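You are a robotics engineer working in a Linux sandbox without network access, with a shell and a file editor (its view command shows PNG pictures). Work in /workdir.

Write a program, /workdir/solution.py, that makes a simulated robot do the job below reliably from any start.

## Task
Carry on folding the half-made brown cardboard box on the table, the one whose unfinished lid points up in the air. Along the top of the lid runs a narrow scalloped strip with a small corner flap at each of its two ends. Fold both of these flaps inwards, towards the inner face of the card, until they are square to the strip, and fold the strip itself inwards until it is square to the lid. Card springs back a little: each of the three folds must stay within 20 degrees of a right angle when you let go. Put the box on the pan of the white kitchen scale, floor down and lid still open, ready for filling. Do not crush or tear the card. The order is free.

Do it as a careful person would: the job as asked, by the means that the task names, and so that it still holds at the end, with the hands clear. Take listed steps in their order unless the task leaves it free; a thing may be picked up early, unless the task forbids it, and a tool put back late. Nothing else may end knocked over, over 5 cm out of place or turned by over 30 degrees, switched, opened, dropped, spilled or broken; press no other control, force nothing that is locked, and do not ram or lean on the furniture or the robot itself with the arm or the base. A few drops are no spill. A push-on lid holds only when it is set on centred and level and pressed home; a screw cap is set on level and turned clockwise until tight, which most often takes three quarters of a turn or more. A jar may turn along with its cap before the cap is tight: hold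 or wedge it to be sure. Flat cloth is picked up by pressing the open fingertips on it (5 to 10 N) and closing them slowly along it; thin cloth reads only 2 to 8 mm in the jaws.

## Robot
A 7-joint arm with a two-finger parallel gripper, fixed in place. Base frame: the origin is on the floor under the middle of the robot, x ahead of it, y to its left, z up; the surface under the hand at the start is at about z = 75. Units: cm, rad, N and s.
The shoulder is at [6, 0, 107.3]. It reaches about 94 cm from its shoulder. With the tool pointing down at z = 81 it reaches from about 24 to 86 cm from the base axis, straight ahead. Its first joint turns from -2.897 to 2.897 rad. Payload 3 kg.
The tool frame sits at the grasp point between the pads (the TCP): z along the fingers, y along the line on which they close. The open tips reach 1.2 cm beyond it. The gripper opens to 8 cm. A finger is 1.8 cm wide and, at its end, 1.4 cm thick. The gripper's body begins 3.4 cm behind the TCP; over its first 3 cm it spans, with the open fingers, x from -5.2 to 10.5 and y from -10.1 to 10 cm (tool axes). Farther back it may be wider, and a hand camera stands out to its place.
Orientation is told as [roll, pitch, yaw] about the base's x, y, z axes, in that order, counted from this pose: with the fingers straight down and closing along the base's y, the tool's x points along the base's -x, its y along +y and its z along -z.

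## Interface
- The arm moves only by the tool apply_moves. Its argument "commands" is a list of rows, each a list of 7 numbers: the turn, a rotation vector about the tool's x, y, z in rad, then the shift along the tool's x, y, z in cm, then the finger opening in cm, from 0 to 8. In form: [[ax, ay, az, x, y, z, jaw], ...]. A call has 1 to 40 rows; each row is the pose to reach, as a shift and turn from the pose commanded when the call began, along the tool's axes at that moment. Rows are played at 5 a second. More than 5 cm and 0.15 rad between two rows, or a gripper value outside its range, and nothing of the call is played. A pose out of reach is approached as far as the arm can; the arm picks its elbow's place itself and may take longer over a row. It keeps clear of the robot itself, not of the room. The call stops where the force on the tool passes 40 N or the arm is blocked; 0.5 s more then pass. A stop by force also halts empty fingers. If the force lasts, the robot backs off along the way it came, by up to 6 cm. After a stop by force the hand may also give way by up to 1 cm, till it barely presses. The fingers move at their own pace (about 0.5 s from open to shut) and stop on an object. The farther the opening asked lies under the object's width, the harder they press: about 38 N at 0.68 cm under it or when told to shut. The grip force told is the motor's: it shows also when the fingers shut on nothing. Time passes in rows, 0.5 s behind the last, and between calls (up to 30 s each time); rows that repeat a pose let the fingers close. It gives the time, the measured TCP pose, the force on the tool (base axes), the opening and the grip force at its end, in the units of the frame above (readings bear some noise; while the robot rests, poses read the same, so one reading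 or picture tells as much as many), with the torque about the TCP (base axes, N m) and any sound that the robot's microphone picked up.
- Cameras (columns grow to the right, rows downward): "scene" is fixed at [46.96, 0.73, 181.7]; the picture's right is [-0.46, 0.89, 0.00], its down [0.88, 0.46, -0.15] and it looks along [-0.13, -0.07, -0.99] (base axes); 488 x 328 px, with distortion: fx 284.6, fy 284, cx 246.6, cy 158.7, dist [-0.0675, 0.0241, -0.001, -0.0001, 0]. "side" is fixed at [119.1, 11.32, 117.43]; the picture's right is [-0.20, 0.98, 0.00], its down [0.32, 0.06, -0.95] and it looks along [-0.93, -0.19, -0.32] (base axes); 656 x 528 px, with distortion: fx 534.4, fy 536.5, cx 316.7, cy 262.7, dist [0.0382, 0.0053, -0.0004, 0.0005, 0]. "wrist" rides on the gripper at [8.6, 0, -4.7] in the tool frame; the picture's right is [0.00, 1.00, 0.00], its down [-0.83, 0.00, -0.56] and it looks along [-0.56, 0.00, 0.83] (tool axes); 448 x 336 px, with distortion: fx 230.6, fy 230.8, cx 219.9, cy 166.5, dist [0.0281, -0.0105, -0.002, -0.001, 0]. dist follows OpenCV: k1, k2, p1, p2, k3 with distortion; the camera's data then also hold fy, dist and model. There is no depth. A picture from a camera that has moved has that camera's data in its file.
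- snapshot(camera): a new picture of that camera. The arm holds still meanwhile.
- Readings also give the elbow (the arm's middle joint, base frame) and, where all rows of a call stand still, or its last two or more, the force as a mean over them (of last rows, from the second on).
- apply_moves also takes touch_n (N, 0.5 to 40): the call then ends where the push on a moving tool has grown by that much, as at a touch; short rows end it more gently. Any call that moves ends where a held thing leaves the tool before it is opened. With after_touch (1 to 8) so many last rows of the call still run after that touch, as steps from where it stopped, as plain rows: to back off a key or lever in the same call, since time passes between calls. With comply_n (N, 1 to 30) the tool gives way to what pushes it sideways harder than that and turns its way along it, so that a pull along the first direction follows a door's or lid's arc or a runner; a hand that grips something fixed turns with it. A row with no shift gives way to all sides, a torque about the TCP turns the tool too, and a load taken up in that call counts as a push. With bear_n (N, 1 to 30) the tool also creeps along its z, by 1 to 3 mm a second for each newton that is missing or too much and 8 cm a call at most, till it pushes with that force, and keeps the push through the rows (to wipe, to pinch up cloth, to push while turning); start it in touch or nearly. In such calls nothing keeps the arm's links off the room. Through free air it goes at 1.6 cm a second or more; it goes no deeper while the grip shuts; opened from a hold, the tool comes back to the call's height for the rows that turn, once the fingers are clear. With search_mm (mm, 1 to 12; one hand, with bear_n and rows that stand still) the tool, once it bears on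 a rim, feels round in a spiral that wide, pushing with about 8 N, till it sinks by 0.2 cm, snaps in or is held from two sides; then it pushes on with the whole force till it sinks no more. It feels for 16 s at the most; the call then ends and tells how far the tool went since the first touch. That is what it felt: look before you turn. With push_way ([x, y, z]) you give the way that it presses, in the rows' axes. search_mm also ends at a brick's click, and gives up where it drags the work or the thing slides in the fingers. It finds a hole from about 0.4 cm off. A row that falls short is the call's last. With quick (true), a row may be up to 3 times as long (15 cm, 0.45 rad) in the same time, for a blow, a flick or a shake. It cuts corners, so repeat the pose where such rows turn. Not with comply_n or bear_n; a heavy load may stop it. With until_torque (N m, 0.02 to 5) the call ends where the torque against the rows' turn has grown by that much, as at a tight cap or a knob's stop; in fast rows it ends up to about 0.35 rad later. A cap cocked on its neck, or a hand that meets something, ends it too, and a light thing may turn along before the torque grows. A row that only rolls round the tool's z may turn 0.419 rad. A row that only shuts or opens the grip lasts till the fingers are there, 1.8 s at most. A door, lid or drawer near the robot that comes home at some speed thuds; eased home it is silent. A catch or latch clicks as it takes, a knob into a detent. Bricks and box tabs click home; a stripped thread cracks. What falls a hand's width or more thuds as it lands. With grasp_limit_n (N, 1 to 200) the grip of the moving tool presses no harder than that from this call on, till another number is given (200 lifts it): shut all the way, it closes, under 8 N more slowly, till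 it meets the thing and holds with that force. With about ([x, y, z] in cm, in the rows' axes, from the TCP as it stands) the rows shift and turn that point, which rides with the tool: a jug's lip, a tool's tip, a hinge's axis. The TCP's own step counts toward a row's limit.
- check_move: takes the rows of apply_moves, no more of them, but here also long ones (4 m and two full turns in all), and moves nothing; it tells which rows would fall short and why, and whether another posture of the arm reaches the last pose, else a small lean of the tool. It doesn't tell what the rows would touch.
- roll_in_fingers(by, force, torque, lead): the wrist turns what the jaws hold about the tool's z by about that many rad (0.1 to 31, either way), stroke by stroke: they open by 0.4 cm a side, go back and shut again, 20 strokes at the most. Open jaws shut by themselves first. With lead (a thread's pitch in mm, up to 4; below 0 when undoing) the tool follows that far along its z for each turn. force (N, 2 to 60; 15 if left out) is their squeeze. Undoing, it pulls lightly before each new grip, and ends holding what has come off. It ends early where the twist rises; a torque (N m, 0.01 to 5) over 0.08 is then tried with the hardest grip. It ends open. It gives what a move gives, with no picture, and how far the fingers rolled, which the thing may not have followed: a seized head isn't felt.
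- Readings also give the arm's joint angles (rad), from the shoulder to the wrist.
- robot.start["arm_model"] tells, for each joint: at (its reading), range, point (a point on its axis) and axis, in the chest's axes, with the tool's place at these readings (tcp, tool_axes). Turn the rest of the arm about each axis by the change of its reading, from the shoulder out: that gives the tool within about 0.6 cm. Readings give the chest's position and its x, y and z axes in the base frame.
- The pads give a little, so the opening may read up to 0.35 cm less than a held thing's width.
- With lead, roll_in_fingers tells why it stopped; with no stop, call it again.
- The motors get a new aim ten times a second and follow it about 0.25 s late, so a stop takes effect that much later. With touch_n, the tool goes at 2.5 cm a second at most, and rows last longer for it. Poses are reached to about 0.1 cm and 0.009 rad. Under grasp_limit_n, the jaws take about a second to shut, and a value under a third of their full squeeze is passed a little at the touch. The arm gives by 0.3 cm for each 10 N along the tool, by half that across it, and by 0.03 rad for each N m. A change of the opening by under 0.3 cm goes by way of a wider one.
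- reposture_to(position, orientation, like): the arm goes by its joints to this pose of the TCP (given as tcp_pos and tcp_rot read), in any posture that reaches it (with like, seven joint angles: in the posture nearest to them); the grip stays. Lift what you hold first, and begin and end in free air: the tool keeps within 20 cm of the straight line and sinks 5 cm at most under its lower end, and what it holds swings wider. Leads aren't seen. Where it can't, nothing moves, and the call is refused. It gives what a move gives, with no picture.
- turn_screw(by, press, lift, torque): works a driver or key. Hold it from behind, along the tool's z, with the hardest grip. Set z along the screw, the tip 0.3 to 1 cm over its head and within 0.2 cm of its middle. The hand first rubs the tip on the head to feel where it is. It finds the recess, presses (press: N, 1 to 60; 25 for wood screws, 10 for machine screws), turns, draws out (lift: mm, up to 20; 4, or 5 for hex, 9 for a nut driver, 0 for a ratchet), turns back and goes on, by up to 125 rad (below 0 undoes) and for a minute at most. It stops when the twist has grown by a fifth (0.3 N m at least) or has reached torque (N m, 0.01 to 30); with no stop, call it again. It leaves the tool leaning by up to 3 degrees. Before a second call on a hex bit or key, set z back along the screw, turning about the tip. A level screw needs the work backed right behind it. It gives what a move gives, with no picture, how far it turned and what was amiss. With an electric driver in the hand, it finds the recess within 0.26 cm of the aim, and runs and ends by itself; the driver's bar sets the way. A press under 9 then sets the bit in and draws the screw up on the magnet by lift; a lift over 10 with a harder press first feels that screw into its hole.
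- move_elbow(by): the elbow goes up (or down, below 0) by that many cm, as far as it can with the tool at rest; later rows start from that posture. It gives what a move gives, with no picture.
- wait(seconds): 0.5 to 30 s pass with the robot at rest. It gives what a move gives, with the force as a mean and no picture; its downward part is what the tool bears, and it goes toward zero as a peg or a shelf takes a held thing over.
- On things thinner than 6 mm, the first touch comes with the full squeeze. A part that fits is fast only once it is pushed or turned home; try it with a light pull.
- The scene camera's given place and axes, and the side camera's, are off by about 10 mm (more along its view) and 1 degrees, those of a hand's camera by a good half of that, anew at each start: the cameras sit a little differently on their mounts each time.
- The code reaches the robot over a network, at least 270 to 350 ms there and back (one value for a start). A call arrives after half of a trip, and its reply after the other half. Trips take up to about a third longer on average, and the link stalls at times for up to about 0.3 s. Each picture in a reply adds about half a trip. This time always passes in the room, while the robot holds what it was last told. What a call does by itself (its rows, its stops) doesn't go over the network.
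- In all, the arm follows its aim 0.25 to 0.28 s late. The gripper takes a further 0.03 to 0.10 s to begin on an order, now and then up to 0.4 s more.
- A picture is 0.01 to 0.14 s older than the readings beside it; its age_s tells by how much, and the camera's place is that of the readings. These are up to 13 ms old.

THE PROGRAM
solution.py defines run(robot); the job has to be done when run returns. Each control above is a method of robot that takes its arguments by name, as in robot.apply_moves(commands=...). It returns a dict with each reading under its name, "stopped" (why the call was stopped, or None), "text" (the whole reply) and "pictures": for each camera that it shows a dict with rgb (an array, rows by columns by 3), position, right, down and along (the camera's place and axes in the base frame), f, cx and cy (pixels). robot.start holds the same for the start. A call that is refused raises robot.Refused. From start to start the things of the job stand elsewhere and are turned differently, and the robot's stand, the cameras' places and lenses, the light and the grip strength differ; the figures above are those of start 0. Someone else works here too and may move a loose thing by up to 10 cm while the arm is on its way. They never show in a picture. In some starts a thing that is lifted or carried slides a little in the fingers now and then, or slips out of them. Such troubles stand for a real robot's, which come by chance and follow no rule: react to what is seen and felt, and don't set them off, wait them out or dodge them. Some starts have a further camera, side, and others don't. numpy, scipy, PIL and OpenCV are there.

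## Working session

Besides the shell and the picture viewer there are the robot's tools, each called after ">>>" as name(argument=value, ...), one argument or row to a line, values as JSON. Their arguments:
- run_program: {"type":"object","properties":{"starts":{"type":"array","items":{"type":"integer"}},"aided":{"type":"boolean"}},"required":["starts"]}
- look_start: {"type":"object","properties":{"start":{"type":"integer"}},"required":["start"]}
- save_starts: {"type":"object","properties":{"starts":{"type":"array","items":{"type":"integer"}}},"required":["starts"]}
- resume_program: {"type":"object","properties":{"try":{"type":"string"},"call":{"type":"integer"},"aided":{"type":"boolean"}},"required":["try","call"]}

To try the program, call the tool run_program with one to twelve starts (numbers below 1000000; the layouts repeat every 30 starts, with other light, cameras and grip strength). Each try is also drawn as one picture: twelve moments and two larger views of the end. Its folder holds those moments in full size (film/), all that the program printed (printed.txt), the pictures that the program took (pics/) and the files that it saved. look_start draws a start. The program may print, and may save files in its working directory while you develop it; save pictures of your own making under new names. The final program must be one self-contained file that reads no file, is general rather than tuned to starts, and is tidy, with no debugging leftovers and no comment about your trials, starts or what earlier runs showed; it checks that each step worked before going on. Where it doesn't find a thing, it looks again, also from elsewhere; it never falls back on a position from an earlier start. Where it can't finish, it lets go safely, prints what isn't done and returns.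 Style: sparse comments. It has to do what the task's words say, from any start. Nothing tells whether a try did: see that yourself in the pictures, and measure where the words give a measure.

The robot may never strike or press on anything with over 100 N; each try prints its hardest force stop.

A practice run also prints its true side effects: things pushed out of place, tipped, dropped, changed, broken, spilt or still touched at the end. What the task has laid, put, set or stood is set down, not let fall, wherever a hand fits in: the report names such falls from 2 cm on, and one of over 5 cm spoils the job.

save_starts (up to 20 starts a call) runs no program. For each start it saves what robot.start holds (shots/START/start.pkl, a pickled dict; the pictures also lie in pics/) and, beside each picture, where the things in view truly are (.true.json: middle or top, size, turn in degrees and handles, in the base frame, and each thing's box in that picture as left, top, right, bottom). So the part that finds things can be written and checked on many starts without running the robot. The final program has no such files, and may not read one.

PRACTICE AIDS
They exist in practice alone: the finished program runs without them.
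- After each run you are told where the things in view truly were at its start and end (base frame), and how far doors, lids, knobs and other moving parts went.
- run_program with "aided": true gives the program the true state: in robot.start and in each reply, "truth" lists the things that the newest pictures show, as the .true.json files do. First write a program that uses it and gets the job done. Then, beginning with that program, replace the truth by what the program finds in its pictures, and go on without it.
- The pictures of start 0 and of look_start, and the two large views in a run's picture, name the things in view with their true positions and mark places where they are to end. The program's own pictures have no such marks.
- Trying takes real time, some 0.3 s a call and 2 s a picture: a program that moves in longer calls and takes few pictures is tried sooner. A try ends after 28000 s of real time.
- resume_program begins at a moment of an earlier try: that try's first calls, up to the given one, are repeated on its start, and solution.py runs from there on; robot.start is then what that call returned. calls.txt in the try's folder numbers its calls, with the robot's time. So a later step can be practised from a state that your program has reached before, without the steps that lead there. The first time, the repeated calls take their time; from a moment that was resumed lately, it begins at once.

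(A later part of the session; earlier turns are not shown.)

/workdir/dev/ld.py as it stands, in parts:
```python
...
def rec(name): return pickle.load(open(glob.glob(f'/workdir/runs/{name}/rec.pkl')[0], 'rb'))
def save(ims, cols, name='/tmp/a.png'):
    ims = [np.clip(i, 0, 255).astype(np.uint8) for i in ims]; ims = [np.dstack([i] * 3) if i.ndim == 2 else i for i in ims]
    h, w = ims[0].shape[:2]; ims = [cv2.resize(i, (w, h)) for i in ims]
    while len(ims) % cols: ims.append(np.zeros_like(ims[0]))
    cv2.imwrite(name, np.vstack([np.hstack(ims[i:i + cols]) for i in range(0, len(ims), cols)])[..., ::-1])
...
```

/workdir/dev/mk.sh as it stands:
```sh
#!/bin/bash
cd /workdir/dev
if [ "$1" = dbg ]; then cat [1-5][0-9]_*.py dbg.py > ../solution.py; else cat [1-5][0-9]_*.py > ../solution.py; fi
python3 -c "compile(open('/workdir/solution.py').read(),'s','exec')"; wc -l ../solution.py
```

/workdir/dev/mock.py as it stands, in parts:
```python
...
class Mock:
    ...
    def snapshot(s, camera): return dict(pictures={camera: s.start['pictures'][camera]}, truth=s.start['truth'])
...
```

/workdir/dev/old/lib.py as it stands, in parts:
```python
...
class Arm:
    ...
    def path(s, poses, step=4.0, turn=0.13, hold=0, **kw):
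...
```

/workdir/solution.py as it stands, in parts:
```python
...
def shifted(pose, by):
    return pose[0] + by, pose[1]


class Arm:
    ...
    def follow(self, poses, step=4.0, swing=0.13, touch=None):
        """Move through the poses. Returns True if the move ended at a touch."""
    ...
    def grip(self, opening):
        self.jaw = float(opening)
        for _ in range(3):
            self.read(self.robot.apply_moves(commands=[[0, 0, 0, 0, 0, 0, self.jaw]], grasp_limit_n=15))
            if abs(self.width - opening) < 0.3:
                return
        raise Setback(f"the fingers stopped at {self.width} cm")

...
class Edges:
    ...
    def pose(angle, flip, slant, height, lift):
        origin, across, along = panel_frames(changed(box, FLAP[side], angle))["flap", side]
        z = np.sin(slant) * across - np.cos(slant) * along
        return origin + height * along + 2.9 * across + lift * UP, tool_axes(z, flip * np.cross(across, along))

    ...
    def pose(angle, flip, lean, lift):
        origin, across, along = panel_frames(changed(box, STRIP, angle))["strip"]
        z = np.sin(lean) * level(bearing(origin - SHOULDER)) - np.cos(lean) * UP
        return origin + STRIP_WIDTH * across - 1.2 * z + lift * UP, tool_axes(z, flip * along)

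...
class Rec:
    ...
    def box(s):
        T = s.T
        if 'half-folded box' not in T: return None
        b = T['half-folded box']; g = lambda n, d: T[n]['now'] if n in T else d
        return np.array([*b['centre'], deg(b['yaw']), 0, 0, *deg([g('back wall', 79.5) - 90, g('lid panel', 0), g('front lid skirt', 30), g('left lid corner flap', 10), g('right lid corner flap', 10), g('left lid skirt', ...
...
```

>>> run_program(
  starts=[0,3,4,5,7,8,10,12],
  aided=true,
)

```text
start 0: the program ran to its end; ended at 207 s after 91 calls; force stops 0; side effects: none; picture: runs/013_start0/film.png
truly, at the start (base frame, cm): right lid corner flap middle [41.8, -2.5, 95.9], turned to 10.0 degrees (shut 90.0, open 0.0); left lid corner flap middle [25.9, -15.7, 95.9], turned to 10.0 degrees (shut 90.0, open 0.0); front lid skirt middle [33.6, -8.8, 96.0], turned to 30.0 degrees (shut 90.0, open 0.0); half-folded box middle [39.2, -15.6, 75.0], turned -50.0 degrees; kitchen scale pan top [65.5, 10.0, 76.8], turned -90.0 degrees; lid right locking tongue middle [41.5, -1.8, 92.2], turned to -0.0 degrees (shut 11.0, open 0.0); right lid skirt middle [42.0, -2.5, 87.5], turned to -0.0 degrees (shut 90.0, open 0.0); lid panel middle [33.8, -9.1, 88.0], turned to -0.0 degrees (shut 90.0, open 0.0); kitchen scale tare button middle [55.1, 4.5, 76.9], slid to -0.0 (shut 0.0, open 0.2); back right locking tongue middle [43.1, -7.8, 79.4], turned to -0.0 degrees (shut 25.0, open 0.0); back right corner flap middle [42.6, -7.6, 78.8], turned to 93.0 degrees (shut 90.0, open 0.0); kitchen scale middle [63.7, 10.0, 75.9], turned -90.0 degrees; lid left locking tongue middle [25.2, -15.3, 92.2], turned to -0.0 degrees (shut 11.0, open 0.0)
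truly, at the end (base frame, cm): right lid corner flap middle [57.0, 18.3, 94.3], turned to 90.0 degrees (shut 90.0, open 0.0); left lid corner flap middle [57.0, 2.0, 94.3], turned to 91.3 degrees (shut 90.0, open 0.0); front lid skirt middle [56.1, 10.1, 96.3], turned to 81.0 degrees (shut 90.0, open 0.0); half-folded box middle [65.3, 10.1, 76.8], turned 0.0 degrees; kitchen scale pan top [65.5, 10.0, 76.8], turned -90.0 degrees; lid right locking tongue middle [54.7, 20.8, 93.6], turned to -0.0 degrees (shut 11.0, open 0.0); lid panel middle [55.8, 10.1, 89.5], turned to 0.3 degrees (shut 90.0, open 0.0); right lid skirt middle [55.9, 20.7, 89.1], turned to -0.1 degrees (shut 90.0, open 0.0); lid left locking tongue middle [54.6, -0.5, 93.6], turned to -0.0 degrees (shut 11.0, open 0.0); left lid skirt middle [55.9, -0.4, 89.1], turned to -0.1 degrees (shut 90.0, open 0.0); back right locking tongue middle [61.8, 18.1, 81.2], turned to -0.0 degrees (shut 25.0, open 0.0); back right corner flap middle [61.0, 17.8, 80.8], turned to 93.0 degrees (shut 90.0, open 0.0); back wall middle [58.3, 10.1, 80.2], turned to 74.3 degrees (shut 90.0, open 0.0); front right locking tongue middle [68.8, 17.6, 81.4], turned to 25.0 degrees (shut 25.0, open 0.0); right wall middle [65.3, 18.1, 80.1], turned to 90.0 degrees (shut 90.0, open 0.0); front right corner flap middle [68.4, 17.9, 80.3], turned to 90.0 degrees (shut 90.0, open 0.0)
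truly, parts that move: right lid corner flap turns from 90 (shut) to 0 (open) degrees: 10 at the start, 10 to 90.9 on the way, 90 at the end; left lid corner flap turns from 90 (shut) to 0 (open) degrees: 10 at the start, 10 to 92.3 on the way, 91.3 at the end; front lid skirt turns from 90 (shut) to 0 (open) degrees: 30 at the start, 23.6 to 90.8 on the way, 81 at the end; lid right locking tongue turns from 11 (shut) to 0 (open) degrees: -0 at the start, -0 to -0 on the way, -0 at the end; right lid skirt turns from 90 (shut) to 0 (open) degrees: -0 at the start, -0.1 to -0 on the way, -0.1 at the end; lid panel turns from 90 (shut) to 0 (open) degrees: -0 at the start, -1 to 2.9 on the way, 0.3 at the end; kitchen scale tare button slides from 0 (shut) to 2 (open) mm: -0 at the start, -0 to -0 on the way, -0 at the end; back right locking tongue turns from 25 (shut) to 0 (open) degrees: -0 at the start, -0 to -0 on the way, -0 at the end
S 6 -9 -1 29 10 10 err 0.1 1 m 0.83
S 25 -12 -2 27 11 88 err 0.1 3 m 0.79
  pinch 35 0.04
S 44 -11 -3 24 91 88 err 0.1 3 m 0.75
S 57 -14 1 83 91 87 err 0.1 3 m 0.85
  scale 63 0.2
  down 83 82.71
S 91 -16 0 80 90 90 err 0.0 1 m 0.90
Done: the three folds are square and the box stands on the scale.

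start 3: the program ran to its end; ended at 179 s after 77 calls; force stops 0; side effects: none; picture: runs/013_start3/film.png
truly, at the start (base frame, cm): right lid corner flap middle [61.0, 16.2, 95.9], turned to 10.0 degrees (shut 90.0, open 0.0); left lid corner flap middle [51.7, 34.7, 95.9], turned to 10.0 degrees (shut 90.0, open 0.0); front lid skirt middle [56.7, 25.6, 96.0], turned to 30.0 degrees (shut 90.0, open 0.0); half-folded box middle [48.8, 21.6, 75.0], turned -153.0 degrees; kitchen scale pan top [42.8, 49.9, 76.8], turned -45.0 degrees; lid right locking tongue middle [61.8, 16.2, 92.2], turned to -0.0 degrees (shut 11.0, open 0.0); right lid skirt middle [60.9, 15.9, 87.5], turned to -0.0 degrees (shut 90.0, open 0.0); lid panel middle [56.3, 25.4, 88.0], turned to -0.0 degrees (shut 90.0, open 0.0); front right locking tongue middle [49.0, 13.4, 79.6], turned to 25.0 degrees (shut 25.0, open 0.0)
truly, at the end (base frame, cm): right lid corner flap middle [54.4, 50.0, 94.3], turned to 90.4 degrees (shut 90.0, open 0.0); left lid corner flap middle [42.7, 61.4, 94.3], turned to 91.3 degrees (shut 90.0, open 0.0); front lid skirt middle [49.1, 56.3, 96.3], turned to 81.5 degrees (shut 90.0, open 0.0); half-folded box middle [42.9, 50.0, 76.8], turned -134.0 degrees; kitchen scale pan top [42.8, 49.9, 76.8], turned -45.0 degrees; lid left locking tongue middle [42.6, 64.8, 93.7], turned to -0.0 degrees (shut 11.0, open 0.0); lid panel middle [49.5, 56.6, 89.6], turned to 0.9 degrees (shut 90.0, open 0.0); left lid skirt middle [41.9, 63.9, 89.1], turned to -0.1 degrees (shut 90.0, open 0.0); lid right locking tongue middle [57.8, 50.0, 93.7], turned to -0.0 degrees (shut 11.0, open 0.0); right lid skirt middle [56.9, 49.2, 89.1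], turned to -0.1 degrees (shut 90.0, open 0.0); front left locking tongue middle [35.1, 52.7, 81.4], turned to 25.0 degrees (shut 25.0, open 0.0); back left locking tongue middle [39.7, 58.1, 81.2], turned to -0.0 degrees (shut 25.0, open 0.0); front left corner flap middle [35.2, 53.2, 80.3], turned to 90.0 degrees (shut 90.0, open 0.0); left wall middle [37.2, 55.6, 80.1], turned to 90.0 degrees (shut 90.0, open 0.0); front wall middle [38.7, 45.7, 80.3], turned to 90.0 degrees (shut 90.0, open 0.0); back left corner flap middle [40.4, 58.4, 80.8], turned to 93.0 degrees (shut 90.0, open 0.0)
truly, parts that move: right lid corner flap turns from 90 (shut) to 0 (open) degrees: 10 at the start, 8.4 to 91.3 on the way, 90.4 at the end; left lid corner flap turns from 90 (shut) to 0 (open) degrees: 10 at the start, 9.4 to 92.3 on the way, 91.3 at the end; front lid skirt turns from 90 (shut) to 0 (open) degrees: 30 at the start, 26.5 to 90.6 on the way, 81.5 at the end; lid right locking tongue turns from 11 (shut) to 0 (open) degrees: -0 at the start, -0 to -0 on the way, -0 at the end; right lid skirt turns from 90 (shut) to 0 (open) degrees: -0 at the start, -0.1 to -0 on the way, -0.1 at the end; lid panel turns from 90 (shut) to 0 (open) degrees: -0 at the start, -0.1 to 4.1 on the way, 0.9 at the end; front right locking tongue turns from 25 (shut) to 0 (open) degrees: 25 at the start, 25 to 25 on the way, 25 at the end; lid left locking tongue turns from 11 (shut) to 0 (open) degrees: -0 at the start, -0 to -0 on the way, -0 at the end
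S 6 -10 0 29 9 8 err 0.2 2 m 0.88
S 21 -9 0 28 10 90 err 0.2 1 m 0.88
S 37 -11 0 27 91 90 err 0.1 1 m 0.87
S 51 -13 4 82 90 90 err 0.2 2 m 0.90
  scale 57 0.2
  down 69 82.82
S 77 -15 0 81 90 89 err 0.1 2 m 0.90
Done: the three folds are square and the box stands on the scale.

start 4: the program ran to its end; ended at 213 s after 75 calls; force stops 0; side effects: none; picture: runs/013_start4/film.png
truly, at the start (base frame, cm): right lid corner flap middle [47.1, 9.4, 95.9], turned to 10.0 degrees (shut 90.0, open 0.0); left lid corner flap middle [67.7, 11.6, 95.9], turned to 10.0 degrees (shut 90.0, open 0.0); front lid skirt middle [57.5, 10.1, 96.0], turned to 30.0 degrees (shut 90.0, open 0.0); half-folded box middle [56.5, 18.9, 75.0], turned 96.0 degrees; kitchen scale pan top [38.5, 59.8, 76.8], turned -45.0 degrees; lid right locking tongue middle [46.9, 8.6, 92.2], turned to -0.0 degrees (shut 11.0, open 0.0); right lid skirt middle [46.9, 9.5, 87.5], turned to -0.0 degrees (shut 90.0, open 0.0); lid panel middle [57.4, 10.5, 88.0], turned to -0.0 degrees (shut 90.0, open 0.0); lid left locking tongue middle [68.1, 10.9, 92.2], turned to -0.0 degrees (shut 11.0, open 0.0); left lid skirt middle [67.9, 11.8, 87.5], turned to -0.0 degrees (shut 90.0, open 0.0); back right locking tongue middle [48.9, 14.5, 79.4], turned to -0.0 degrees (shut 25.0, open 0.0); back right corner flap middle [49.3, 14.1, 78.8], turned to 93.0 degrees (shut 90.0, open 0.0); back wall middle [57.2, 12.3, 78.5], turned to 79.5 degrees (shut 90.0, open 0.0); right wall middle [48.5, 18.0, 78.3], turned to 90.0 degrees (shut 90.0, open 0.0); front right corner flap middle [48.4, 21.1, 78.5], turned to 90.0 degrees (shut 90.0, open 0.0)
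truly, at the end (base frame, cm): right lid corner flap middle [26.2, 59.0, 94.1], turned to 91.3 degrees (shut 90.0, open 0.0); left lid corner flap middle [37.6, 47.3, 94.1], turned to 90.8 degrees (shut 90.0, open 0.0); front lid skirt middle [31.1, 52.4, 96.0], turned to 82.3 degrees (shut 90.0, open 0.0); half-folded box middle [38.8, 59.9, 76.8], turned 44.0 degrees; kitchen scale pan top [38.5, 59.8, 76.8], turned -45.0 degrees; lid left locking tongue middle [37.7, 43.9, 93.2], turned to -0.0 degrees (shut 11.0, open 0.0); lid right locking tongue middle [22.8, 59.1, 93.2], turned to -0.0 degrees (shut 11.0, open 0.0); lid panel middle [31.3, 52.6, 89.2], turned to -1.5 degrees (shut 90.0, open 0.0); left lid skirt middle [38.8, 45.2, 88.8], turned to -0.1 degrees (shut 90.0, open 0.0); right lid skirt middle [24.1, 60.2, 88.8], turned to -0.1 degrees (shut 90.0, open 0.0); back left locking tongue middle [41.9, 51.7, 81.2], turned to 0.0 degrees (shut 25.0, open 0.0); front left locking tongue middle [46.5, 57.0, 81.4], turned to 25.0 degrees (shut 25.0, open 0.0); back left corner flap middle [40.9, 51.2, 80.9], turned to 93.0 degrees (shut 90.0, open 0.0); back right locking tongue middle [30.8, 63.2, 81.2], turned to -0.0 degrees (shut 25.0, open 0.0); front right locking tongue middle [36.1, 67.7, 81.4], turned to 25.0 degrees (shut 25.0, open 0.0); back wall middle [33.7, 54.9, 80.2], turned to 70.8 degrees (shut 90.0, open 0.0)
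truly, parts that move: right lid corner flap turns from 90 (shut) to 0 (open) degrees: 10 at the start, 10 to 92.7 on the way, 91.3 at the end; left lid corner flap turns from 90 (shut) to 0 (open) degrees: 10 at the start, 10 to 92 on the way, 90.8 at the end; front lid skirt turns from 90 (shut) to 0 (open) degrees: 30 at the start, 23.8 to 91.3 on the way, 82.3 at the end; lid right locking tongue turns from 11 (shut) to 0 (open) degrees: -0 at the start, -0 to -0 on the way, -0 at the end; right lid skirt turns from 90 (shut) to 0 (open) degrees: -0 at the start, -0.1 to -0 on the way, -0.1 at the end; lid panel turns from 90 (shut) to 0 (open) degrees: -0 at the start, -1.5 to 5.5 on the way, -1.5 at the end; lid left locking tongue turns from 11 (shut) to 0 (open) degrees: -0 at the start, -0 to -0 on the way, -0 at the end; left lid skirt turns from 90 (shut) to 0 (open) degrees: -0 at the start, -0.1 to -0 on the way, -0.1 at the end
S 6 -10 0 29 9 10 err 0.0 1 m 0.65
S 21 -11 -1 27 10 93 err 0.1 1 m 0.71
S 36 -13 -3 27 89 88 err 0.1 4 m 0.78
S 48 -18 -1 83 89 88 err 0.1 4 m 0.70
  scale 54 0.2
  down 67 82.42
S 75 -20 -2 82 89 87 err 0.1 4 m 0.90
Done: the three folds are square and the box stands on the scale.

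start 5: the program ran to its end; ended at 187 s after 77 calls; force stops 0; side effects: none; picture: runs/013_start5/film.png
truly, at the start (base frame, cm): right lid corner flap middle [35.3, 14.2, 95.9], turned to 10.0 degrees (shut 90.0, open 0.0); left lid corner flap middle [48.9, 29.8, 95.9], turned to 10.0 degrees (shut 90.0, open 0.0); front lid skirt middle [42.3, 21.7, 96.0], turned to 30.0 degrees (shut 90.0, open 0.0); half-folded box middle [35.7, 27.5, 75.0], turned 139.0 degrees; kitchen scale pan top [41.9, 56.0, 76.8], turned -45.0 degrees; lid right locking tongue middle [35.6, 13.5, 92.2], turned to -0.0 degrees (shut 11.0, open 0.0); lid left locking tongue middle [49.6, 29.5, 92.2], turned to -0.0 degrees (shut 11.0, open 0.0); lid panel middle [42.0, 22.0, 88.0], turned to -0.0 degrees (shut 90.0, open 0.0); right lid skirt middle [35.1, 14.1, 87.5], turned to -0.0 degrees (shut 90.0, open 0.0); left lid skirt middle [48.9, 30.0, 87.5], turned to -0.0 degrees (shut 90.0, open 0.0); back right corner flap middle [33.7, 19.1, 78.8], turned to 93.0 degrees (shut 90.0, open 0.0); back wall middle [40.7, 23.1, 78.5], turned to 79.5 degrees (shut 90.0, open 0.0); front right locking tongue middle [28.2, 24.2, 79.6], turned to 25.0 degrees (shut 25.0, open 0.0); right wall middle [30.4, 21.5, 78.3], turned to 90.0 degrees (shut 90.0, open 0.0); back left locking tongue middle [43.6, 31.2, 79.4], turned to 0.0 degrees (shut 25.0, open 0.0); back left corner flap middle [43.8, 30.7, 78.8], turned to 93.0 degrees (shut 90.0, open 0.0)
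truly, at the end (base frame, cm): right lid corner flap middle [53.8, 56.3, 94.2], turned to 90.7 degrees (shut 90.0, open 0.0); left lid corner flap middle [42.3, 68.0, 94.2], turned to 91.2 degrees (shut 90.0, open 0.0); front lid skirt middle [48.7, 62.8, 96.1], turned to 82.2 degrees (shut 90.0, open 0.0); half-folded box middle [41.6, 55.8, 76.8], turned -135.0 degrees; kitchen scale pan top [41.9, 56.0, 76.8], turned -45.0 degrees; lid left locking tongue middle [42.2, 71.4, 93.4], turned to -0.0 degrees (shut 11.0, open 0.0); lid panel middle [48.7, 62.8, 89.3], turned to -0.6 degrees (shut 90.0, open 0.0); left lid skirt middle [41.2, 70.2, 88.9], turned to -0.1 degrees (shut 90.0, open 0.0); lid right locking tongue middle [57.2, 56.2, 93.4], turned to -0.0 degrees (shut 11.0, open 0.0); right lid skirt middle [56.0, 55.3, 88.9], turned to -0.1 degrees (shut 90.0, open 0.0); front left locking tongue middle [33.9, 58.6, 81.4], turned to 25.0 degrees (shut 25.0, open 0.0); front wall middle [37.3, 51.6, 80.3], turned to 90.0 degrees (shut 90.0, open 0.0); front left corner flap middle [33.9, 59.2, 80.3], turned to 90.0 degrees (shut 90.0, open 0.0); back left locking tongue middle [38.5, 63.9, 81.2], turned to -0.0 degrees (shut 25.0, open 0.0); left wall middle [36.0, 61.5, 80.1], turned to 90.0 degrees (shut 90.0, open 0.0); front right locking tongue middle [44.3, 48.0, 81.4], turned to 25.0 degrees (shut 25.0, open 0.0)
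truly, parts that move: right lid corner flap turns from 90 (shut) to 0 (open) degrees: 10 at the start, 10 to 91.5 on the way, 90.7 at the end; left lid corner flap turns from 90 (shut) to 0 (open) degrees: 10 at the start, 10 to 92.3 on the way, 91.2 at the end; front lid skirt turns from 90 (shut) to 0 (open) degrees: 30 at the start, 25.1 to 91.3 on the way, 82.2 at the end; lid right locking tongue turns from 11 (shut) to 0 (open) degrees: -0 at the start, -0 to -0 on the way, -0 at the end; lid left locking tongue turns from 11 (shut) to 0 (open) degrees: -0 at the start, -0 to -0 on the way, -0 at the end; lid panel turns from 90 (shut) to 0 (open) degrees: -0 at the start, -0.6 to 7.2 on the way, -0.6 at the end; right lid skirt turns from 90 (shut) to 0 (open) degrees: -0 at the start, -0.1 to -0 on the way, -0.1 at the end; left lid skirt turns from 90 (shut) to 0 (open) degrees: -0 at the start, -0.1 to -0 on the way, -0.1 at the end
S 6 -11 1 30 10 9 err 0.1 1 m 0.87
S 22 -10 0 28 11 91 err 0.0 1 m 0.82
S 37 -10 -1 26 91 91 err 0.1 1 m 0.83
S 50 -16 1 83 91 90 err 0.1 1 m 0.89
  scale 56 0.4
  down 69 82.76
S 77 -18 -1 82 86 90 err 0.1 6 m 0.92
Done: the three folds are square and the box stands on the scale.

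start 7: the program ran to its end; ended at 351 s after 86 calls; force stops 0; side effects: none; picture: runs/013_start7/film.png
truly, at the start (base frame, cm): right lid corner flap middle [28.5, 35.1, 95.9], turned to 10.0 degrees (shut 90.0, open 0.0); left lid corner flap middle [30.1, 14.5, 95.9], turned to 10.0 degrees (shut 90.0, open 0.0); front lid skirt middle [28.9, 24.8, 96.0], turned to 30.0 degrees (shut 90.0, open 0.0); half-folded box middle [38.1, 25.5, 75.0], turned 5.0 degrees; kitchen scale pan top [47.2, 54.3, 76.8], turned -45.0 degrees; lid right locking tongue middle [27.8, 35.4, 92.1], turned to -0.0 degrees (shut 11.0, open 0.0); lid left locking tongue middle [29.5, 14.2, 92.1], turned to -0.0 degrees (shut 11.0, open 0.0); lid panel middle [29.5, 24.8, 87.9], turned to -0.0 degrees (shut 90.0, open 0.0); right lid skirt middle [28.7, 35.3, 87.5], turned to -0.0 degrees (shut 90.0, open 0.0); left lid skirt middle [30.4, 14.3, 87.5], turned to -0.0 degrees (shut 90.0, open 0.0); front right locking tongue middle [41.0, 33.2, 79.6], turned to 25.0 degrees (shut 25.0, open 0.0); front left locking tongue middle [42.2, 18.4, 79.6], turned to 25.0 degrees (shut 25.0, open 0.0); front wall middle [44.1, 26.0, 78.5], turned to 90.0 degrees (shut 90.0, open 0.0); back right locking tongue middle [34.0, 33.2, 79.4], turned to -0.0 degrees (shut 25.0, open 0.0); front right corner flap middle [40.5, 33.6, 78.5], turned to 90.0 degrees (shut 90.0, open 0.0); front left corner flap middle [41.8, 18.0, 78.5], turned to 90.0 degrees (shut 90.0, open 0.0)
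truly, at the end (base frame, cm): right lid corner flap middle [9.9, 31.7, 77.0], turned to 91.5 degrees (shut 90.0, open 0.0); left lid corner flap middle [10.8, 13.2, 75.3], turned to 9.6 degrees (shut 90.0, open 0.0); front lid skirt middle [9.8, 23.5, 75.0], turned to 26.0 degrees (shut 90.0, open 0.0); half-folded box middle [37.0, 25.9, 75.1], turned 5.0 degrees; kitchen scale pan top [47.2, 54.3, 76.8], turned -45.0 degrees; back right locking tongue middle [32.8, 33.5, 79.5], turned to 0.0 degrees (shut 25.0, open 0.0); back right corner flap middle [27.1, 32.7, 77.9], turned to 93.0 degrees (shut 90.0, open 0.0); back left locking tongue middle [34.2, 17.6, 79.4], turned to -0.0 degrees (shut 25.0, open 0.0); back left corner flap middle [28.4, 17.4, 77.8], turned to 93.0 degrees (shut 90.0, open 0.0); right wall middle [36.3, 33.8, 78.4], turned to 90.0 degrees (shut 90.0, open 0.0); front right locking tongue middle [39.8, 33.6, 79.6], turned to 25.0 degrees (shut 25.0, open 0.0); back wall middle [27.5, 25.1, 75.2], turned to 2.2 degrees (shut 90.0, open 0.0); front right corner flap middle [39.3, 33.9, 78.6], turned to 90.0 degrees (shut 90.0, open 0.0); left wall middle [37.6, 17.9, 78.3], turned to 90.0 degrees (shut 90.0, open 0.0); front left locking tongue middle [41.1, 18.7, 79.6], turned to 25.0 degrees (shut 25.0, open 0.0); lid panel middle [17.9, 24.2, 74.8], turned to -7.5 degrees (shut 90.0, open 0.0)
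truly, parts that move: right lid corner flap turns from 90 (shut) to 0 (open) degrees: 10 at the start, 10 to 91.8 on the way, 91.5 at the end; left lid corner flap turns from 90 (shut) to 0 (open) degrees: 10 at the start, 9.6 to 10.1 on the way, 9.6 at the end; front lid skirt turns from 90 (shut) to 0 (open) degrees: 30 at the start, 25.9 to 30 on the way, 26 at the end; lid right locking tongue turns from 11 (shut) to 0 (open) degrees: -0 at the start, -0.1 to -0 on the way, -0.1 at the end; lid left locking tongue turns from 11 (shut) to 0 (open) degrees: -0 at the start, -0 to -0 on the way, -0 at the end; lid panel turns from 90 (shut) to 0 (open) degrees: -0 at the start, -7.5 to 0.1 on the way, -7.5 at the end; right lid skirt turns from 90 (shut) to 0 (open) degrees: -0 at the start, -0.1 to 4.6 on the way, 4.6 at the end; left lid skirt turns from 90 (shut) to 0 (open) degrees: -0 at the start, -0.1 to -0 on the way, 0 at the end
S 6 -11 -1 30 10 10 err 0.1 0 m 0.72
Stopping, as the box can't be made out.
Not done: folding the right corner flap square.
Not done: folding the left corner flap square.
Not done: folding the strip square.
Not done: putting the box on the scale's pan.

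start 8: the program ran to its end; ended at 185 s after 75 calls; force stops 0; side effects: none; picture: runs/013_start8/film.png
truly, at the start (base frame, cm): right lid corner flap middle [47.5, 29.4, 95.9], turned to 10.0 degrees (shut 90.0, open 0.0); left lid corner flap middle [68.2, 29.5, 95.9], turned to 10.0 degrees (shut 90.0, open 0.0); front lid skirt middle [57.8, 29.1, 96.0], turned to 30.0 degrees (shut 90.0, open 0.0); half-folded box middle [57.8, 37.9, 75.0], turned 90.0 degrees; kitchen scale pan top [15.0, 66.8, 76.8], turned 0.0 degrees; kitchen scale tare button middle [20.5, 56.4, 76.9], slid to -0.0 (shut 0.0, open 0.2); kitchen scale middle [15.0, 65.0, 75.9], turned 0.0 degrees; lid right locking tongue middle [47.2, 28.7, 92.2], turned to -0.0 degrees (shut 11.0, open 0.0); right lid skirt middle [47.3, 29.6, 87.5], turned to -0.0 degrees (shut 90.0, open 0.0)
truly, at the end (base frame, cm): right lid corner flap middle [6.9, 59.0, 94.3], turned to 90.1 degrees (shut 90.0, open 0.0); left lid corner flap middle [23.3, 58.9, 94.3], turned to 90.2 degrees (shut 90.0, open 0.0); front lid skirt middle [15.1, 58.1, 96.4], turned to 82.1 degrees (shut 90.0, open 0.0); half-folded box middle [15.1, 66.7, 76.8], turned 90.0 degrees; kitchen scale pan top [15.0, 66.8, 76.8], turned 0.0 degrees; lid left locking tongue middle [25.8, 56.5, 93.8], turned to -0.0 degrees (shut 11.0, open 0.0); lid right locking tongue middle [4.5, 56.6, 93.8], turned to -0.0 degrees (shut 11.0, open 0.0); lid panel middle [15.1, 57.5, 89.6], turned to 1.3 degrees (shut 90.0, open 0.0); left lid skirt middle [25.7, 57.6, 89.2], turned to -0.1 degrees (shut 90.0, open 0.0); right lid skirt middle [4.6, 57.6, 89.2], turned to -0.1 degrees (shut 90.0, open 0.0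); back left locking tongue middle [23.1, 63.1, 81.2], turned to 0.0 degrees (shut 25.0, open 0.0); front left locking tongue middle [22.6, 70.1, 81.4], turned to 25.0 degrees (shut 25.0, open 0.0); back left corner flap middle [22.8, 62.4, 80.7], turned to 93.0 degrees (shut 90.0, open 0.0); back wall middle [15.1, 59.8, 80.2], turned to 75.7 degrees (shut 90.0, open 0.0); left wall middle [23.1, 66.6, 80.1], turned to 90.0 degrees (shut 90.0, open 0.0); front right locking tongue middle [7.7, 70.2, 81.4], turned to 25.0 degrees (shut 25.0, open 0.0)
truly, parts that move: right lid corner flap turns from 90 (shut) to 0 (open) degrees: 10 at the start, 10 to 90.7 on the way, 90.1 at the end; left lid corner flap turns from 90 (shut) to 0 (open) degrees: 10 at the start, 9.2 to 90.8 on the way, 90.2 at the end; front lid skirt turns from 90 (shut) to 0 (open) degrees: 30 at the start, 24.1 to 91.1 on the way, 82.1 at the end; kitchen scale tare button slides from 0 (shut) to 2 (open) mm: -0 at the start, -0 to -0 on the way, -0 at the end; lid right locking tongue turns from 11 (shut) to 0 (open) degrees: -0 at the start, -0 to -0 on the way, -0 at the end; right lid skirt turns from 90 (shut) to 0 (open) degrees: -0 at the start, -0.1 to -0 on the way, -0.1 at the end; lid panel turns from 90 (shut) to 0 (open) degrees: -0 at the start, -0.6 to 7.5 on the way, 1.3 at the end; lid left locking tongue turns from 11 (shut) to 0 (open) degrees: -0 at the start, -0 to -0 on the way, -0 at the end
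S 6 -9 -1 28 8 10 err 0.1 2 m 0.82
S 21 -9 -2 27 10 90 err 0.1 1 m 0.79
S 36 -8 -2 25 89 90 err 0.2 2 m 0.84
S 48 -13 1 83 89 89 err 0.1 2 m 0.81
  scale 54 0.2
  down 67 82.76
S 75 -15 1 82 89 89 err 0.2 1 m 0.85
Done: the three folds are square and the box stands on the scale.

start 10: the program ran to its end; ended at 188 s after 83 calls; force stops 0; side effects: none; picture: runs/013_start10/film.png
truly, at the start (base frame, cm): right lid corner flap middle [20.7, 23.2, 95.9], turned to 10.0 degrees (shut 90.0, open 0.0); left lid corner flap middle [38.8, 13.1, 95.9], turned to 10.0 degrees (shut 90.0, open 0.0); front lid skirt middle [29.6, 17.8, 96.0], turned to 30.0 degrees (shut 90.0, open 0.0); half-folded box middle [33.9, 25.5, 75.0], turned 61.0 degrees; kitchen scale pan top [29.9, 51.1, 76.8], turned -45.0 degrees; lid left locking tongue middle [38.7, 12.3, 92.2], turned to -0.0 degrees (shut 11.0, open 0.0); lid panel middle [29.8, 18.2, 88.0], turned to -0.0 degrees (shut 90.0, open 0.0); left lid skirt middle [39.0, 13.2, 87.5], turned to -0.0 degrees (shut 90.0, open 0.0); lid right locking tongue middle [20.1, 22.7, 92.2], turned to -0.0 degrees (shut 11.0, open 0.0); right lid skirt middle [20.6, 23.4, 87.5], turned to -0.0 degrees (shut 90.0, open 0.0); front left locking tongue middle [42.1, 25.0, 79.6], turned to 25.0 degrees (shut 25.0, open 0.0); front left corner flap middle [42.2, 24.4, 78.5], turned to 90.0 degrees (shut 90.0, open 0.0); back left corner flap middle [38.7, 18.3, 78.8], turned to 93.0 degrees (shut 90.0, open 0.0); left wall middle [40.9, 21.6, 78.3], turned to 90.0 degrees (shut 90.0, open 0.0); front wall middle [36.8, 30.8, 78.5], turned to 90.0 degrees (shut 90.0, open 0.0); back wall middle [30.7, 19.7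, 78.5], turned to 79.5 degrees (shut 90.0, open 0.0)
truly, at the end (base frame, cm): right lid corner flap middle [17.9, 50.5, 94.2], turned to 90.9 degrees (shut 90.0, open 0.0); left lid corner flap middle [29.6, 39.1, 94.2], turned to 90.0 degrees (shut 90.0, open 0.0); front lid skirt middle [23.0, 44.1, 96.2], turned to 81.8 degrees (shut 90.0, open 0.0); half-folded box middle [30.0, 51.2, 76.8], turned 46.0 degrees; kitchen scale pan top [29.9, 51.1, 76.8], turned -45.0 degrees; lid right locking tongue middle [14.5, 50.6, 93.4], turned to -0.0 degrees (shut 11.0, open 0.0); lid left locking tongue middle [29.7, 35.7, 93.4], turned to -0.0 degrees (shut 11.0, open 0.0); lid panel middle [23.0, 44.1, 89.4], turned to -0.5 degrees (shut 90.0, open 0.0); right lid skirt middle [15.6, 51.6, 88.9], turned to -0.1 degrees (shut 90.0, open 0.0); left lid skirt middle [30.6, 36.8, 88.9], turned to -0.1 degrees (shut 90.0, open 0.0); front right locking tongue middle [27.2, 59.0, 81.4], turned to 25.0 degrees (shut 25.0, open 0.0); front left locking tongue middle [37.8, 48.5, 81.4], turned to 25.0 degrees (shut 25.0, open 0.0); front wall middle [34.2, 55.5, 80.3], turned to 90.0 degrees (shut 90.0, open 0.0); back right locking tongue middle [21.9, 54.3, 81.2], turned to -0.0 degrees (shut 25.0, open 0.0); back left locking tongue middle [33.3, 43.1, 81.2], turned to 0.0 degrees (shut 25.0, open 0.0); back right corner flap middle [21.4, 53.4, 80.8], turned to 93.0 degrees (shut 90.0, open 0.0)
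truly, parts that move: right lid corner flap turns from 90 (shut) to 0 (open) degrees: 10 at the start, 9.7 to 92.3 on the way, 90.9 at the end; left lid corner flap turns from 90 (shut) to 0 (open) degrees: 10 at the start, 10 to 90.9 on the way, 90 at the end; front lid skirt turns from 90 (shut) to 0 (open) degrees: 30 at the start, 24 to 91.3 on the way, 81.8 at the end; lid left locking tongue turns from 11 (shut) to 0 (open) degrees: -0 at the start, -0 to -0 on the way, -0 at the end; lid panel turns from 90 (shut) to 0 (open) degrees: -0 at the start, -1.2 to 5.8 on the way, -0.5 at the end; left lid skirt turns from 90 (shut) to 0 (open) degrees: -0 at the start, -0.1 to -0 on the way, -0.1 at the end; lid right locking tongue turns from 11 (shut) to 0 (open) degrees: -0 at the start, -0 to -0 on the way, -0 at the end; right lid skirt turns from 90 (shut) to 0 (open) degrees: -0 at the start, -0.1 to -0 on the way, -0.1 at the end
S 6 -10 0 29 10 10 err 0.0 1 m 0.84
S 21 -10 -1 25 10 92 err 0.1 1 m 0.85
S 37 -13 -2 25 91 91 err 0.1 0 m 0.84
S 49 -17 0 84 91 91 err 0.1 0 m 0.85
  scale 55 0.1
  down 75 82.76
S 83 -17 -1 81 90 91 err 0.1 1 m 0.90
Done: the three folds are square and the box stands on the scale.

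start 12: the program ran to its end; ended at 675 s after 185 calls; force stops 0; side effects: none; picture: runs/013_start12/film.png
truly, at the start (base frame, cm): right lid corner flap middle [47.7, 17.7, 95.9], turned to 10.0 degrees (shut 90.0, open 0.0); left lid corner flap middle [67.2, 24.7, 95.9], turned to 10.0 degrees (shut 90.0, open 0.0); front lid skirt middle [57.5, 20.8, 96.0], turned to 30.0 degrees (shut 90.0, open 0.0); half-folded box middle [54.6, 29.1, 75.0], turned 110.0 degrees; kitchen scale pan top [29.4, 50.6, 76.8], turned -45.0 degrees; kitchen scale middle [28.1, 49.4, 75.9], turned -45.0 degrees; kitchen scale tare button middle [26.0, 39.4, 76.9], slid to -0.0 (shut 0.0, open 0.2); lid right locking tongue middle [47.7, 16.9, 92.2], turned to -0.0 degrees (shut 11.0, open 0.0); front right locking tongue middle [46.4, 29.9, 79.6], turned to 25.0 degrees (shut 25.0, open 0.0); front right corner flap middle [46.2, 29.4, 78.5], turned to 90.0 degrees (shut 90.0, open 0.0); right lid skirt middle [47.5, 17.8, 87.5], turned to -0.0 degrees (shut 90.0, open 0.0); front wall middle [52.6, 34.8, 78.5], turned to 90.0 degrees (shut 90.0, open 0.0); right wall middle [47.1, 26.4, 78.3], turned to 90.0 degrees (shut 90.0, open 0.0); doughnut middle [52.1, 59.1, 76.9]; doughnut middle [43.0, 69.1, 77.0]; back right locking tongue middle [48.2, 23.2, 79.4], turned to -0.0 degrees (shut 25.0, open 0.0)
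truly, at the end (base frame, cm): right lid corner flap middle [31.4, 16.3, 77.5], turned to 91.3 degrees (shut 90.0, open 0.0); left lid corner flap middle [47.1, 11.9, 77.5], turned to 91.2 degrees (shut 90.0, open 0.0); front lid skirt middle [38.6, 12.1, 77.2], turned to 81.7 degrees (shut 90.0, open 0.0); half-folded box middle [45.6, 36.7, 75.0], turned 74.0 degrees; kitchen scale pan top [29.4, 50.6, 76.8], turned -45.0 degrees; back right locking tongue middle [36.9, 35.5, 79.4], turned to 0.0 degrees (shut 25.0, open 0.0); front right locking tongue middle [39.3, 42.1, 79.6], turned to 25.0 degrees (shut 25.0, open 0.0); right wall middle [37.9, 38.9, 78.3], turned to 90.0 degrees (shut 90.0, open 0.0); front right corner flap middle [38.9, 41.8, 78.5], turned to 90.0 degrees (shut 90.0, open 0.0); back right corner flap middle [35.6, 29.8, 77.7], turned to 93.0 degrees (shut 90.0, open 0.0); front wall middle [47.2, 42.5, 78.5], turned to 90.0 degrees (shut 90.0, open 0.0); back left locking tongue middle [52.3, 31.2, 79.4], turned to -0.0 degrees (shut 25.0, open 0.0); front left locking tongue middle [53.7, 38.1, 79.6], turned to 25.0 degrees (shut 25.0, open 0.0); left wall middle [53.3, 34.5, 78.3], turned to 90.0 degrees (shut 90.0, open 0.0); front left corner flap middle [53.9, 37.5, 78.5], turned to 90.0 degrees (shut 90.0, open 0.0); back left corner flap middle [50.4, 25.7, 77.7], turned to 93.0 degrees (shut 90.0, open 0.0)
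truly, parts that move: right lid corner flap turns from 90 (shut) to 0 (open) degrees: 10 at the start, 9.1 to 92.2 on the way, 91.3 at the end; left lid corner flap turns from 90 (shut) to 0 (open) degrees: 10 at the start, 10 to 91.8 on the way, 91.2 at the end; front lid skirt turns from 90 (shut) to 0 (open) degrees: 30 at the start, 24.4 to 91.1 on the way, 81.7 at the end; kitchen scale tare button slides from 0 (shut) to 2 (open) mm: -0 at the start, -0 to -0 on the way, -0 at the end; lid right locking tongue turns from 11 (shut) to 0 (open) degrees: -0 at the start, -0 to 2.8 on the way, 2.8 at the end; front right locking tongue turns from 25 (shut) to 0 (open) degrees: 25 at the start, 25 to 25 on the way, 25 at the end; front right corner flap turns from 90 (shut) to 0 (open) degrees: 90 at the start, 90 to 90 on the way, 90 at the end; right lid skirt turns from 90 (shut) to 0 (open) degrees: -0 at the start, -0.1 to 0.6 on the way, 0.6 at the end
S 6 -11 0 30 10 10 err 0.1 0 m 0.78
S 22 -10 0 26 10 92 err 0.2 1 m 0.80
S 37 -13 -1 25 90 92 err 0.2 2 m 0.79
S 49 -17 1 82 90 85 err 0.1 7 m 0.81
  scale 55 0.1
  # stopped 65 t 174.4 stopped in row 17: the held thing left the tool; the commanded pose is now the measured one w 0.01
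Looking again, as a move was stopped: stopped in row 17: the held thing left the tool; the commanded pose is now the measured one.
Stopping, as the box can't be made out.
Not done: putting the box on the scale's pan.
```

View /workdir/runs/013_start7/film.png

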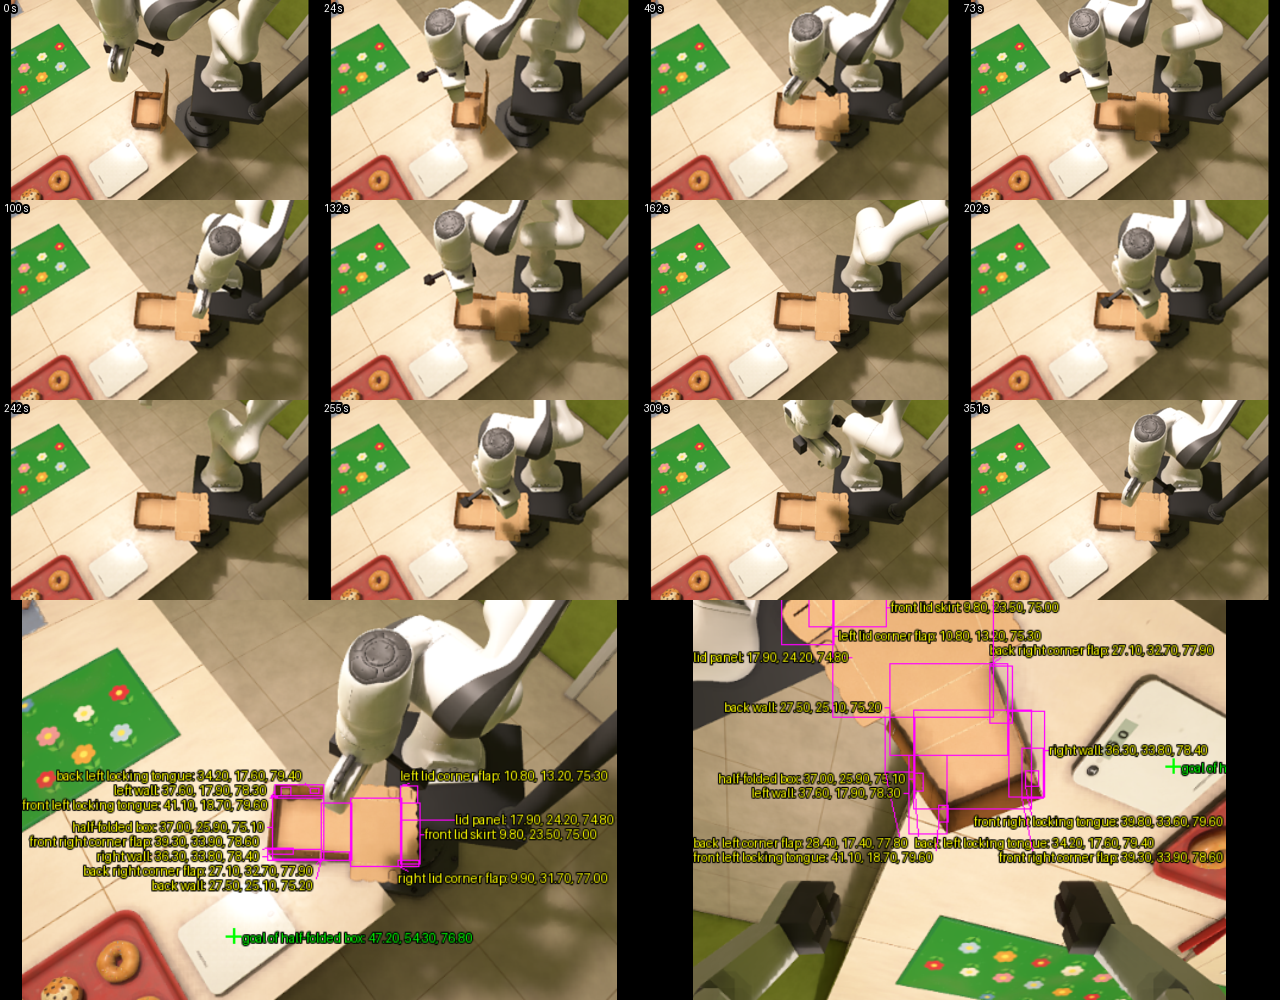

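```bash
cd /workdir/dev && head -24 ../runs/013_start7/calls.txt | tr '\n' ';'; python3 - <<'E'
import sys; sys.path.insert(0,'/workdir/dev')
from t3 import *
ims=[]
L=rec('013_start7')['log']
for x in L[:10]: print(x['n'],x['tag'][:30],x['box'][:3],np.degrees(x['box'][6:11]))
ims=[x['pic']['rgb'] for x in L[3:9] if x['cam']=='wrist']
L=rec('013_start12')['log']
ims+=[x['pic']['rgb'] for x in L if 58<x['n']<76 and x['cam']=='wrist'][:6]
save(ims,4,'/tmp/b.png')
E
```

```text
1 2.3 s apply_moves;2 2.6 s snapshot;3 6.9 s apply_moves;4 7.2 s snapshot;5 11.4 s apply_moves;6 11.8 s snapshot;7 24.3 s check_move;8 28.6 s apply_moves;9 28.9 s snapshot;10 31.8 s apply_moves;11 32.1 s snapshot;12 35.5 s apply_moves;13 43.0 s apply_moves;14 44.2 s apply_moves;15 45.6 s apply_moves;16 48.1 s apply_moves;17 48.4 s snapshot;18 52.4 s apply_moves;19 52.7 s snapshot;20 57.1 s apply_moves;21 57.4 s snapshot;22 72.5 s snapshot;23 74.8 s apply_moves;24 75.1 s snapshot;2 look_round<survey<f [38.1 25.5 75. ] [-11.7  -0.   30.   10.   10. ]
4 look_round<survey<f [38.1 25.5 75. ] [-11.7  -0.   30.   10.   10. ]
6 look_round<survey<f [38.1 25.5 75. ] [-11.7  -0.   30.   10.   10. ]
9 confirm_box<fold_flap<<lambda> [38.1 25.5 75. ] [-11.7  -0.   30.   10.   10. ]
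11 confirm_box<fold_flap<<lambda> [38.1 25.5 75. ] [-11.7  -0.   30.   10.   10. ]
17 look_round<survey<f [36.9 25.9 75.1] [-53.6  -5.4  26.5  10.1  91.5]
19 look_round<survey<f [37.  25.9 75.1] [-53.6  -5.4  26.    9.6  91.5]
21 look_round<survey<f [37.  25.9 75.1] [-53.6  -5.4  26.    9.6  91.5]
22 overviews<box_guesses<survey [37.  25.9 75.1] [-53.6  -5.4  26.    9.6  91.5]
24 look_round<survey<f [37.  25.9 75.1] [-87.8  -5.4  26.    9.6  91.5]
```

View /tmp/b.png

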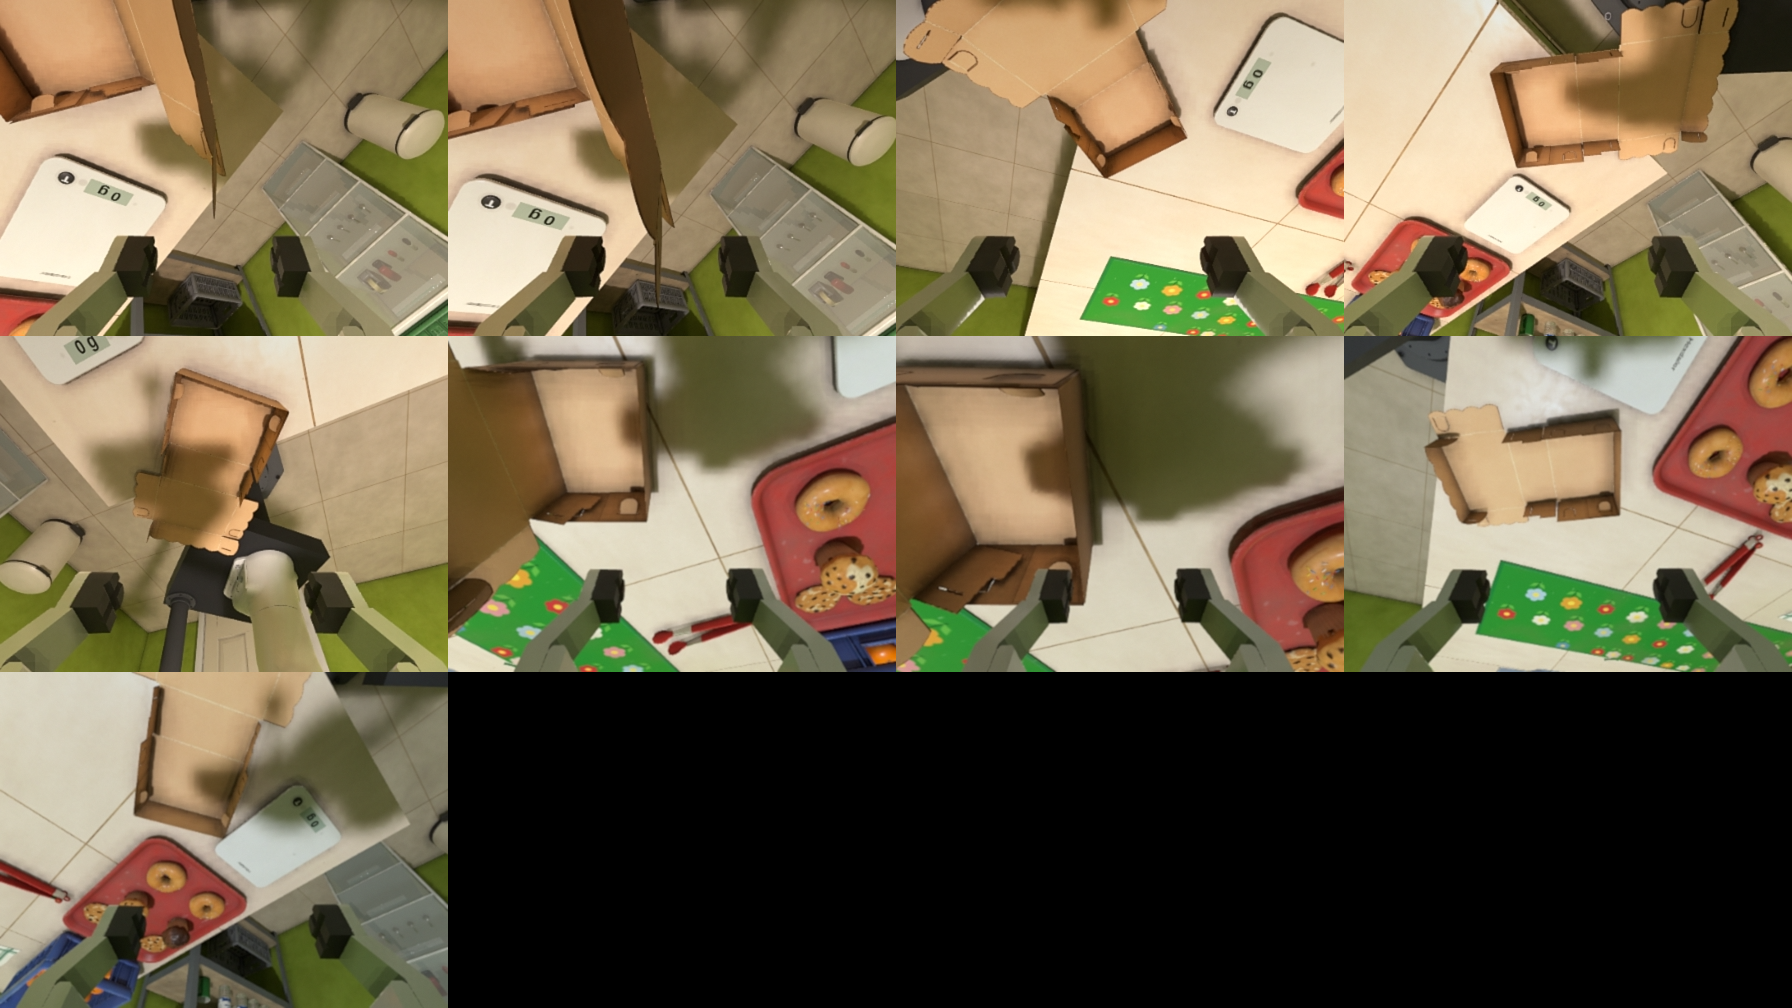

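```bash
cd /workdir/dev && cat > exp.py <<'E'

def run(robot):
    r = Rec(robot); arm = Arm(r); arm.jaw = 0.0
    def show(tag): print(tag, r.box()[:3], np.degrees(r.box()[[3, 6, 7, 8, 9, 10]]).round(1), 'tilt', r.T['half-folded box']['tilt'], r.T['half-folded box']['foot_top_z'], 'F', r.o['wrist_force'], 'w', arm.width, 'tcp', arm.pose[0])
    show('after fold'); print({k: (v['centre'], v.get('pivot'), v.get('axis')) for k, v in r.T.items() if 'lid corner' in k or k in ('back wall', 'lid panel', 'front lid skirt')})
    for cam in ('side', 'wrist'): r.r.snapshot(camera=cam)
    for w in (0.5, 1.0, 1.5, 2, 3): arm.grip(w); show('open')
    arm.follow([shifted(arm.pose, -5 * arm.pose[1][:, 2])], step=2); show('out')
E
./mk.sh dbg; cat exp.py >> ../solution.py; python3 - <<'E'
import sys; sys.path.insert(0,'/workdir/dev')
from ld import *
x=[x for x in rec('013_start7')['log'] if x['n']==11][0]; print(list(map(float,x['est'].round(4))), x['pose'][0])
E
```

```text
1025 ../solution.py
[37.9595, 25.5688, 74.9994, 0.0812, -0.0001, 0.0002, -0.1891, -0.0164, 0.5162, 0.1822, 0.1756, 0.0031, -0.0081] [28.7  35.86 96.69]
```

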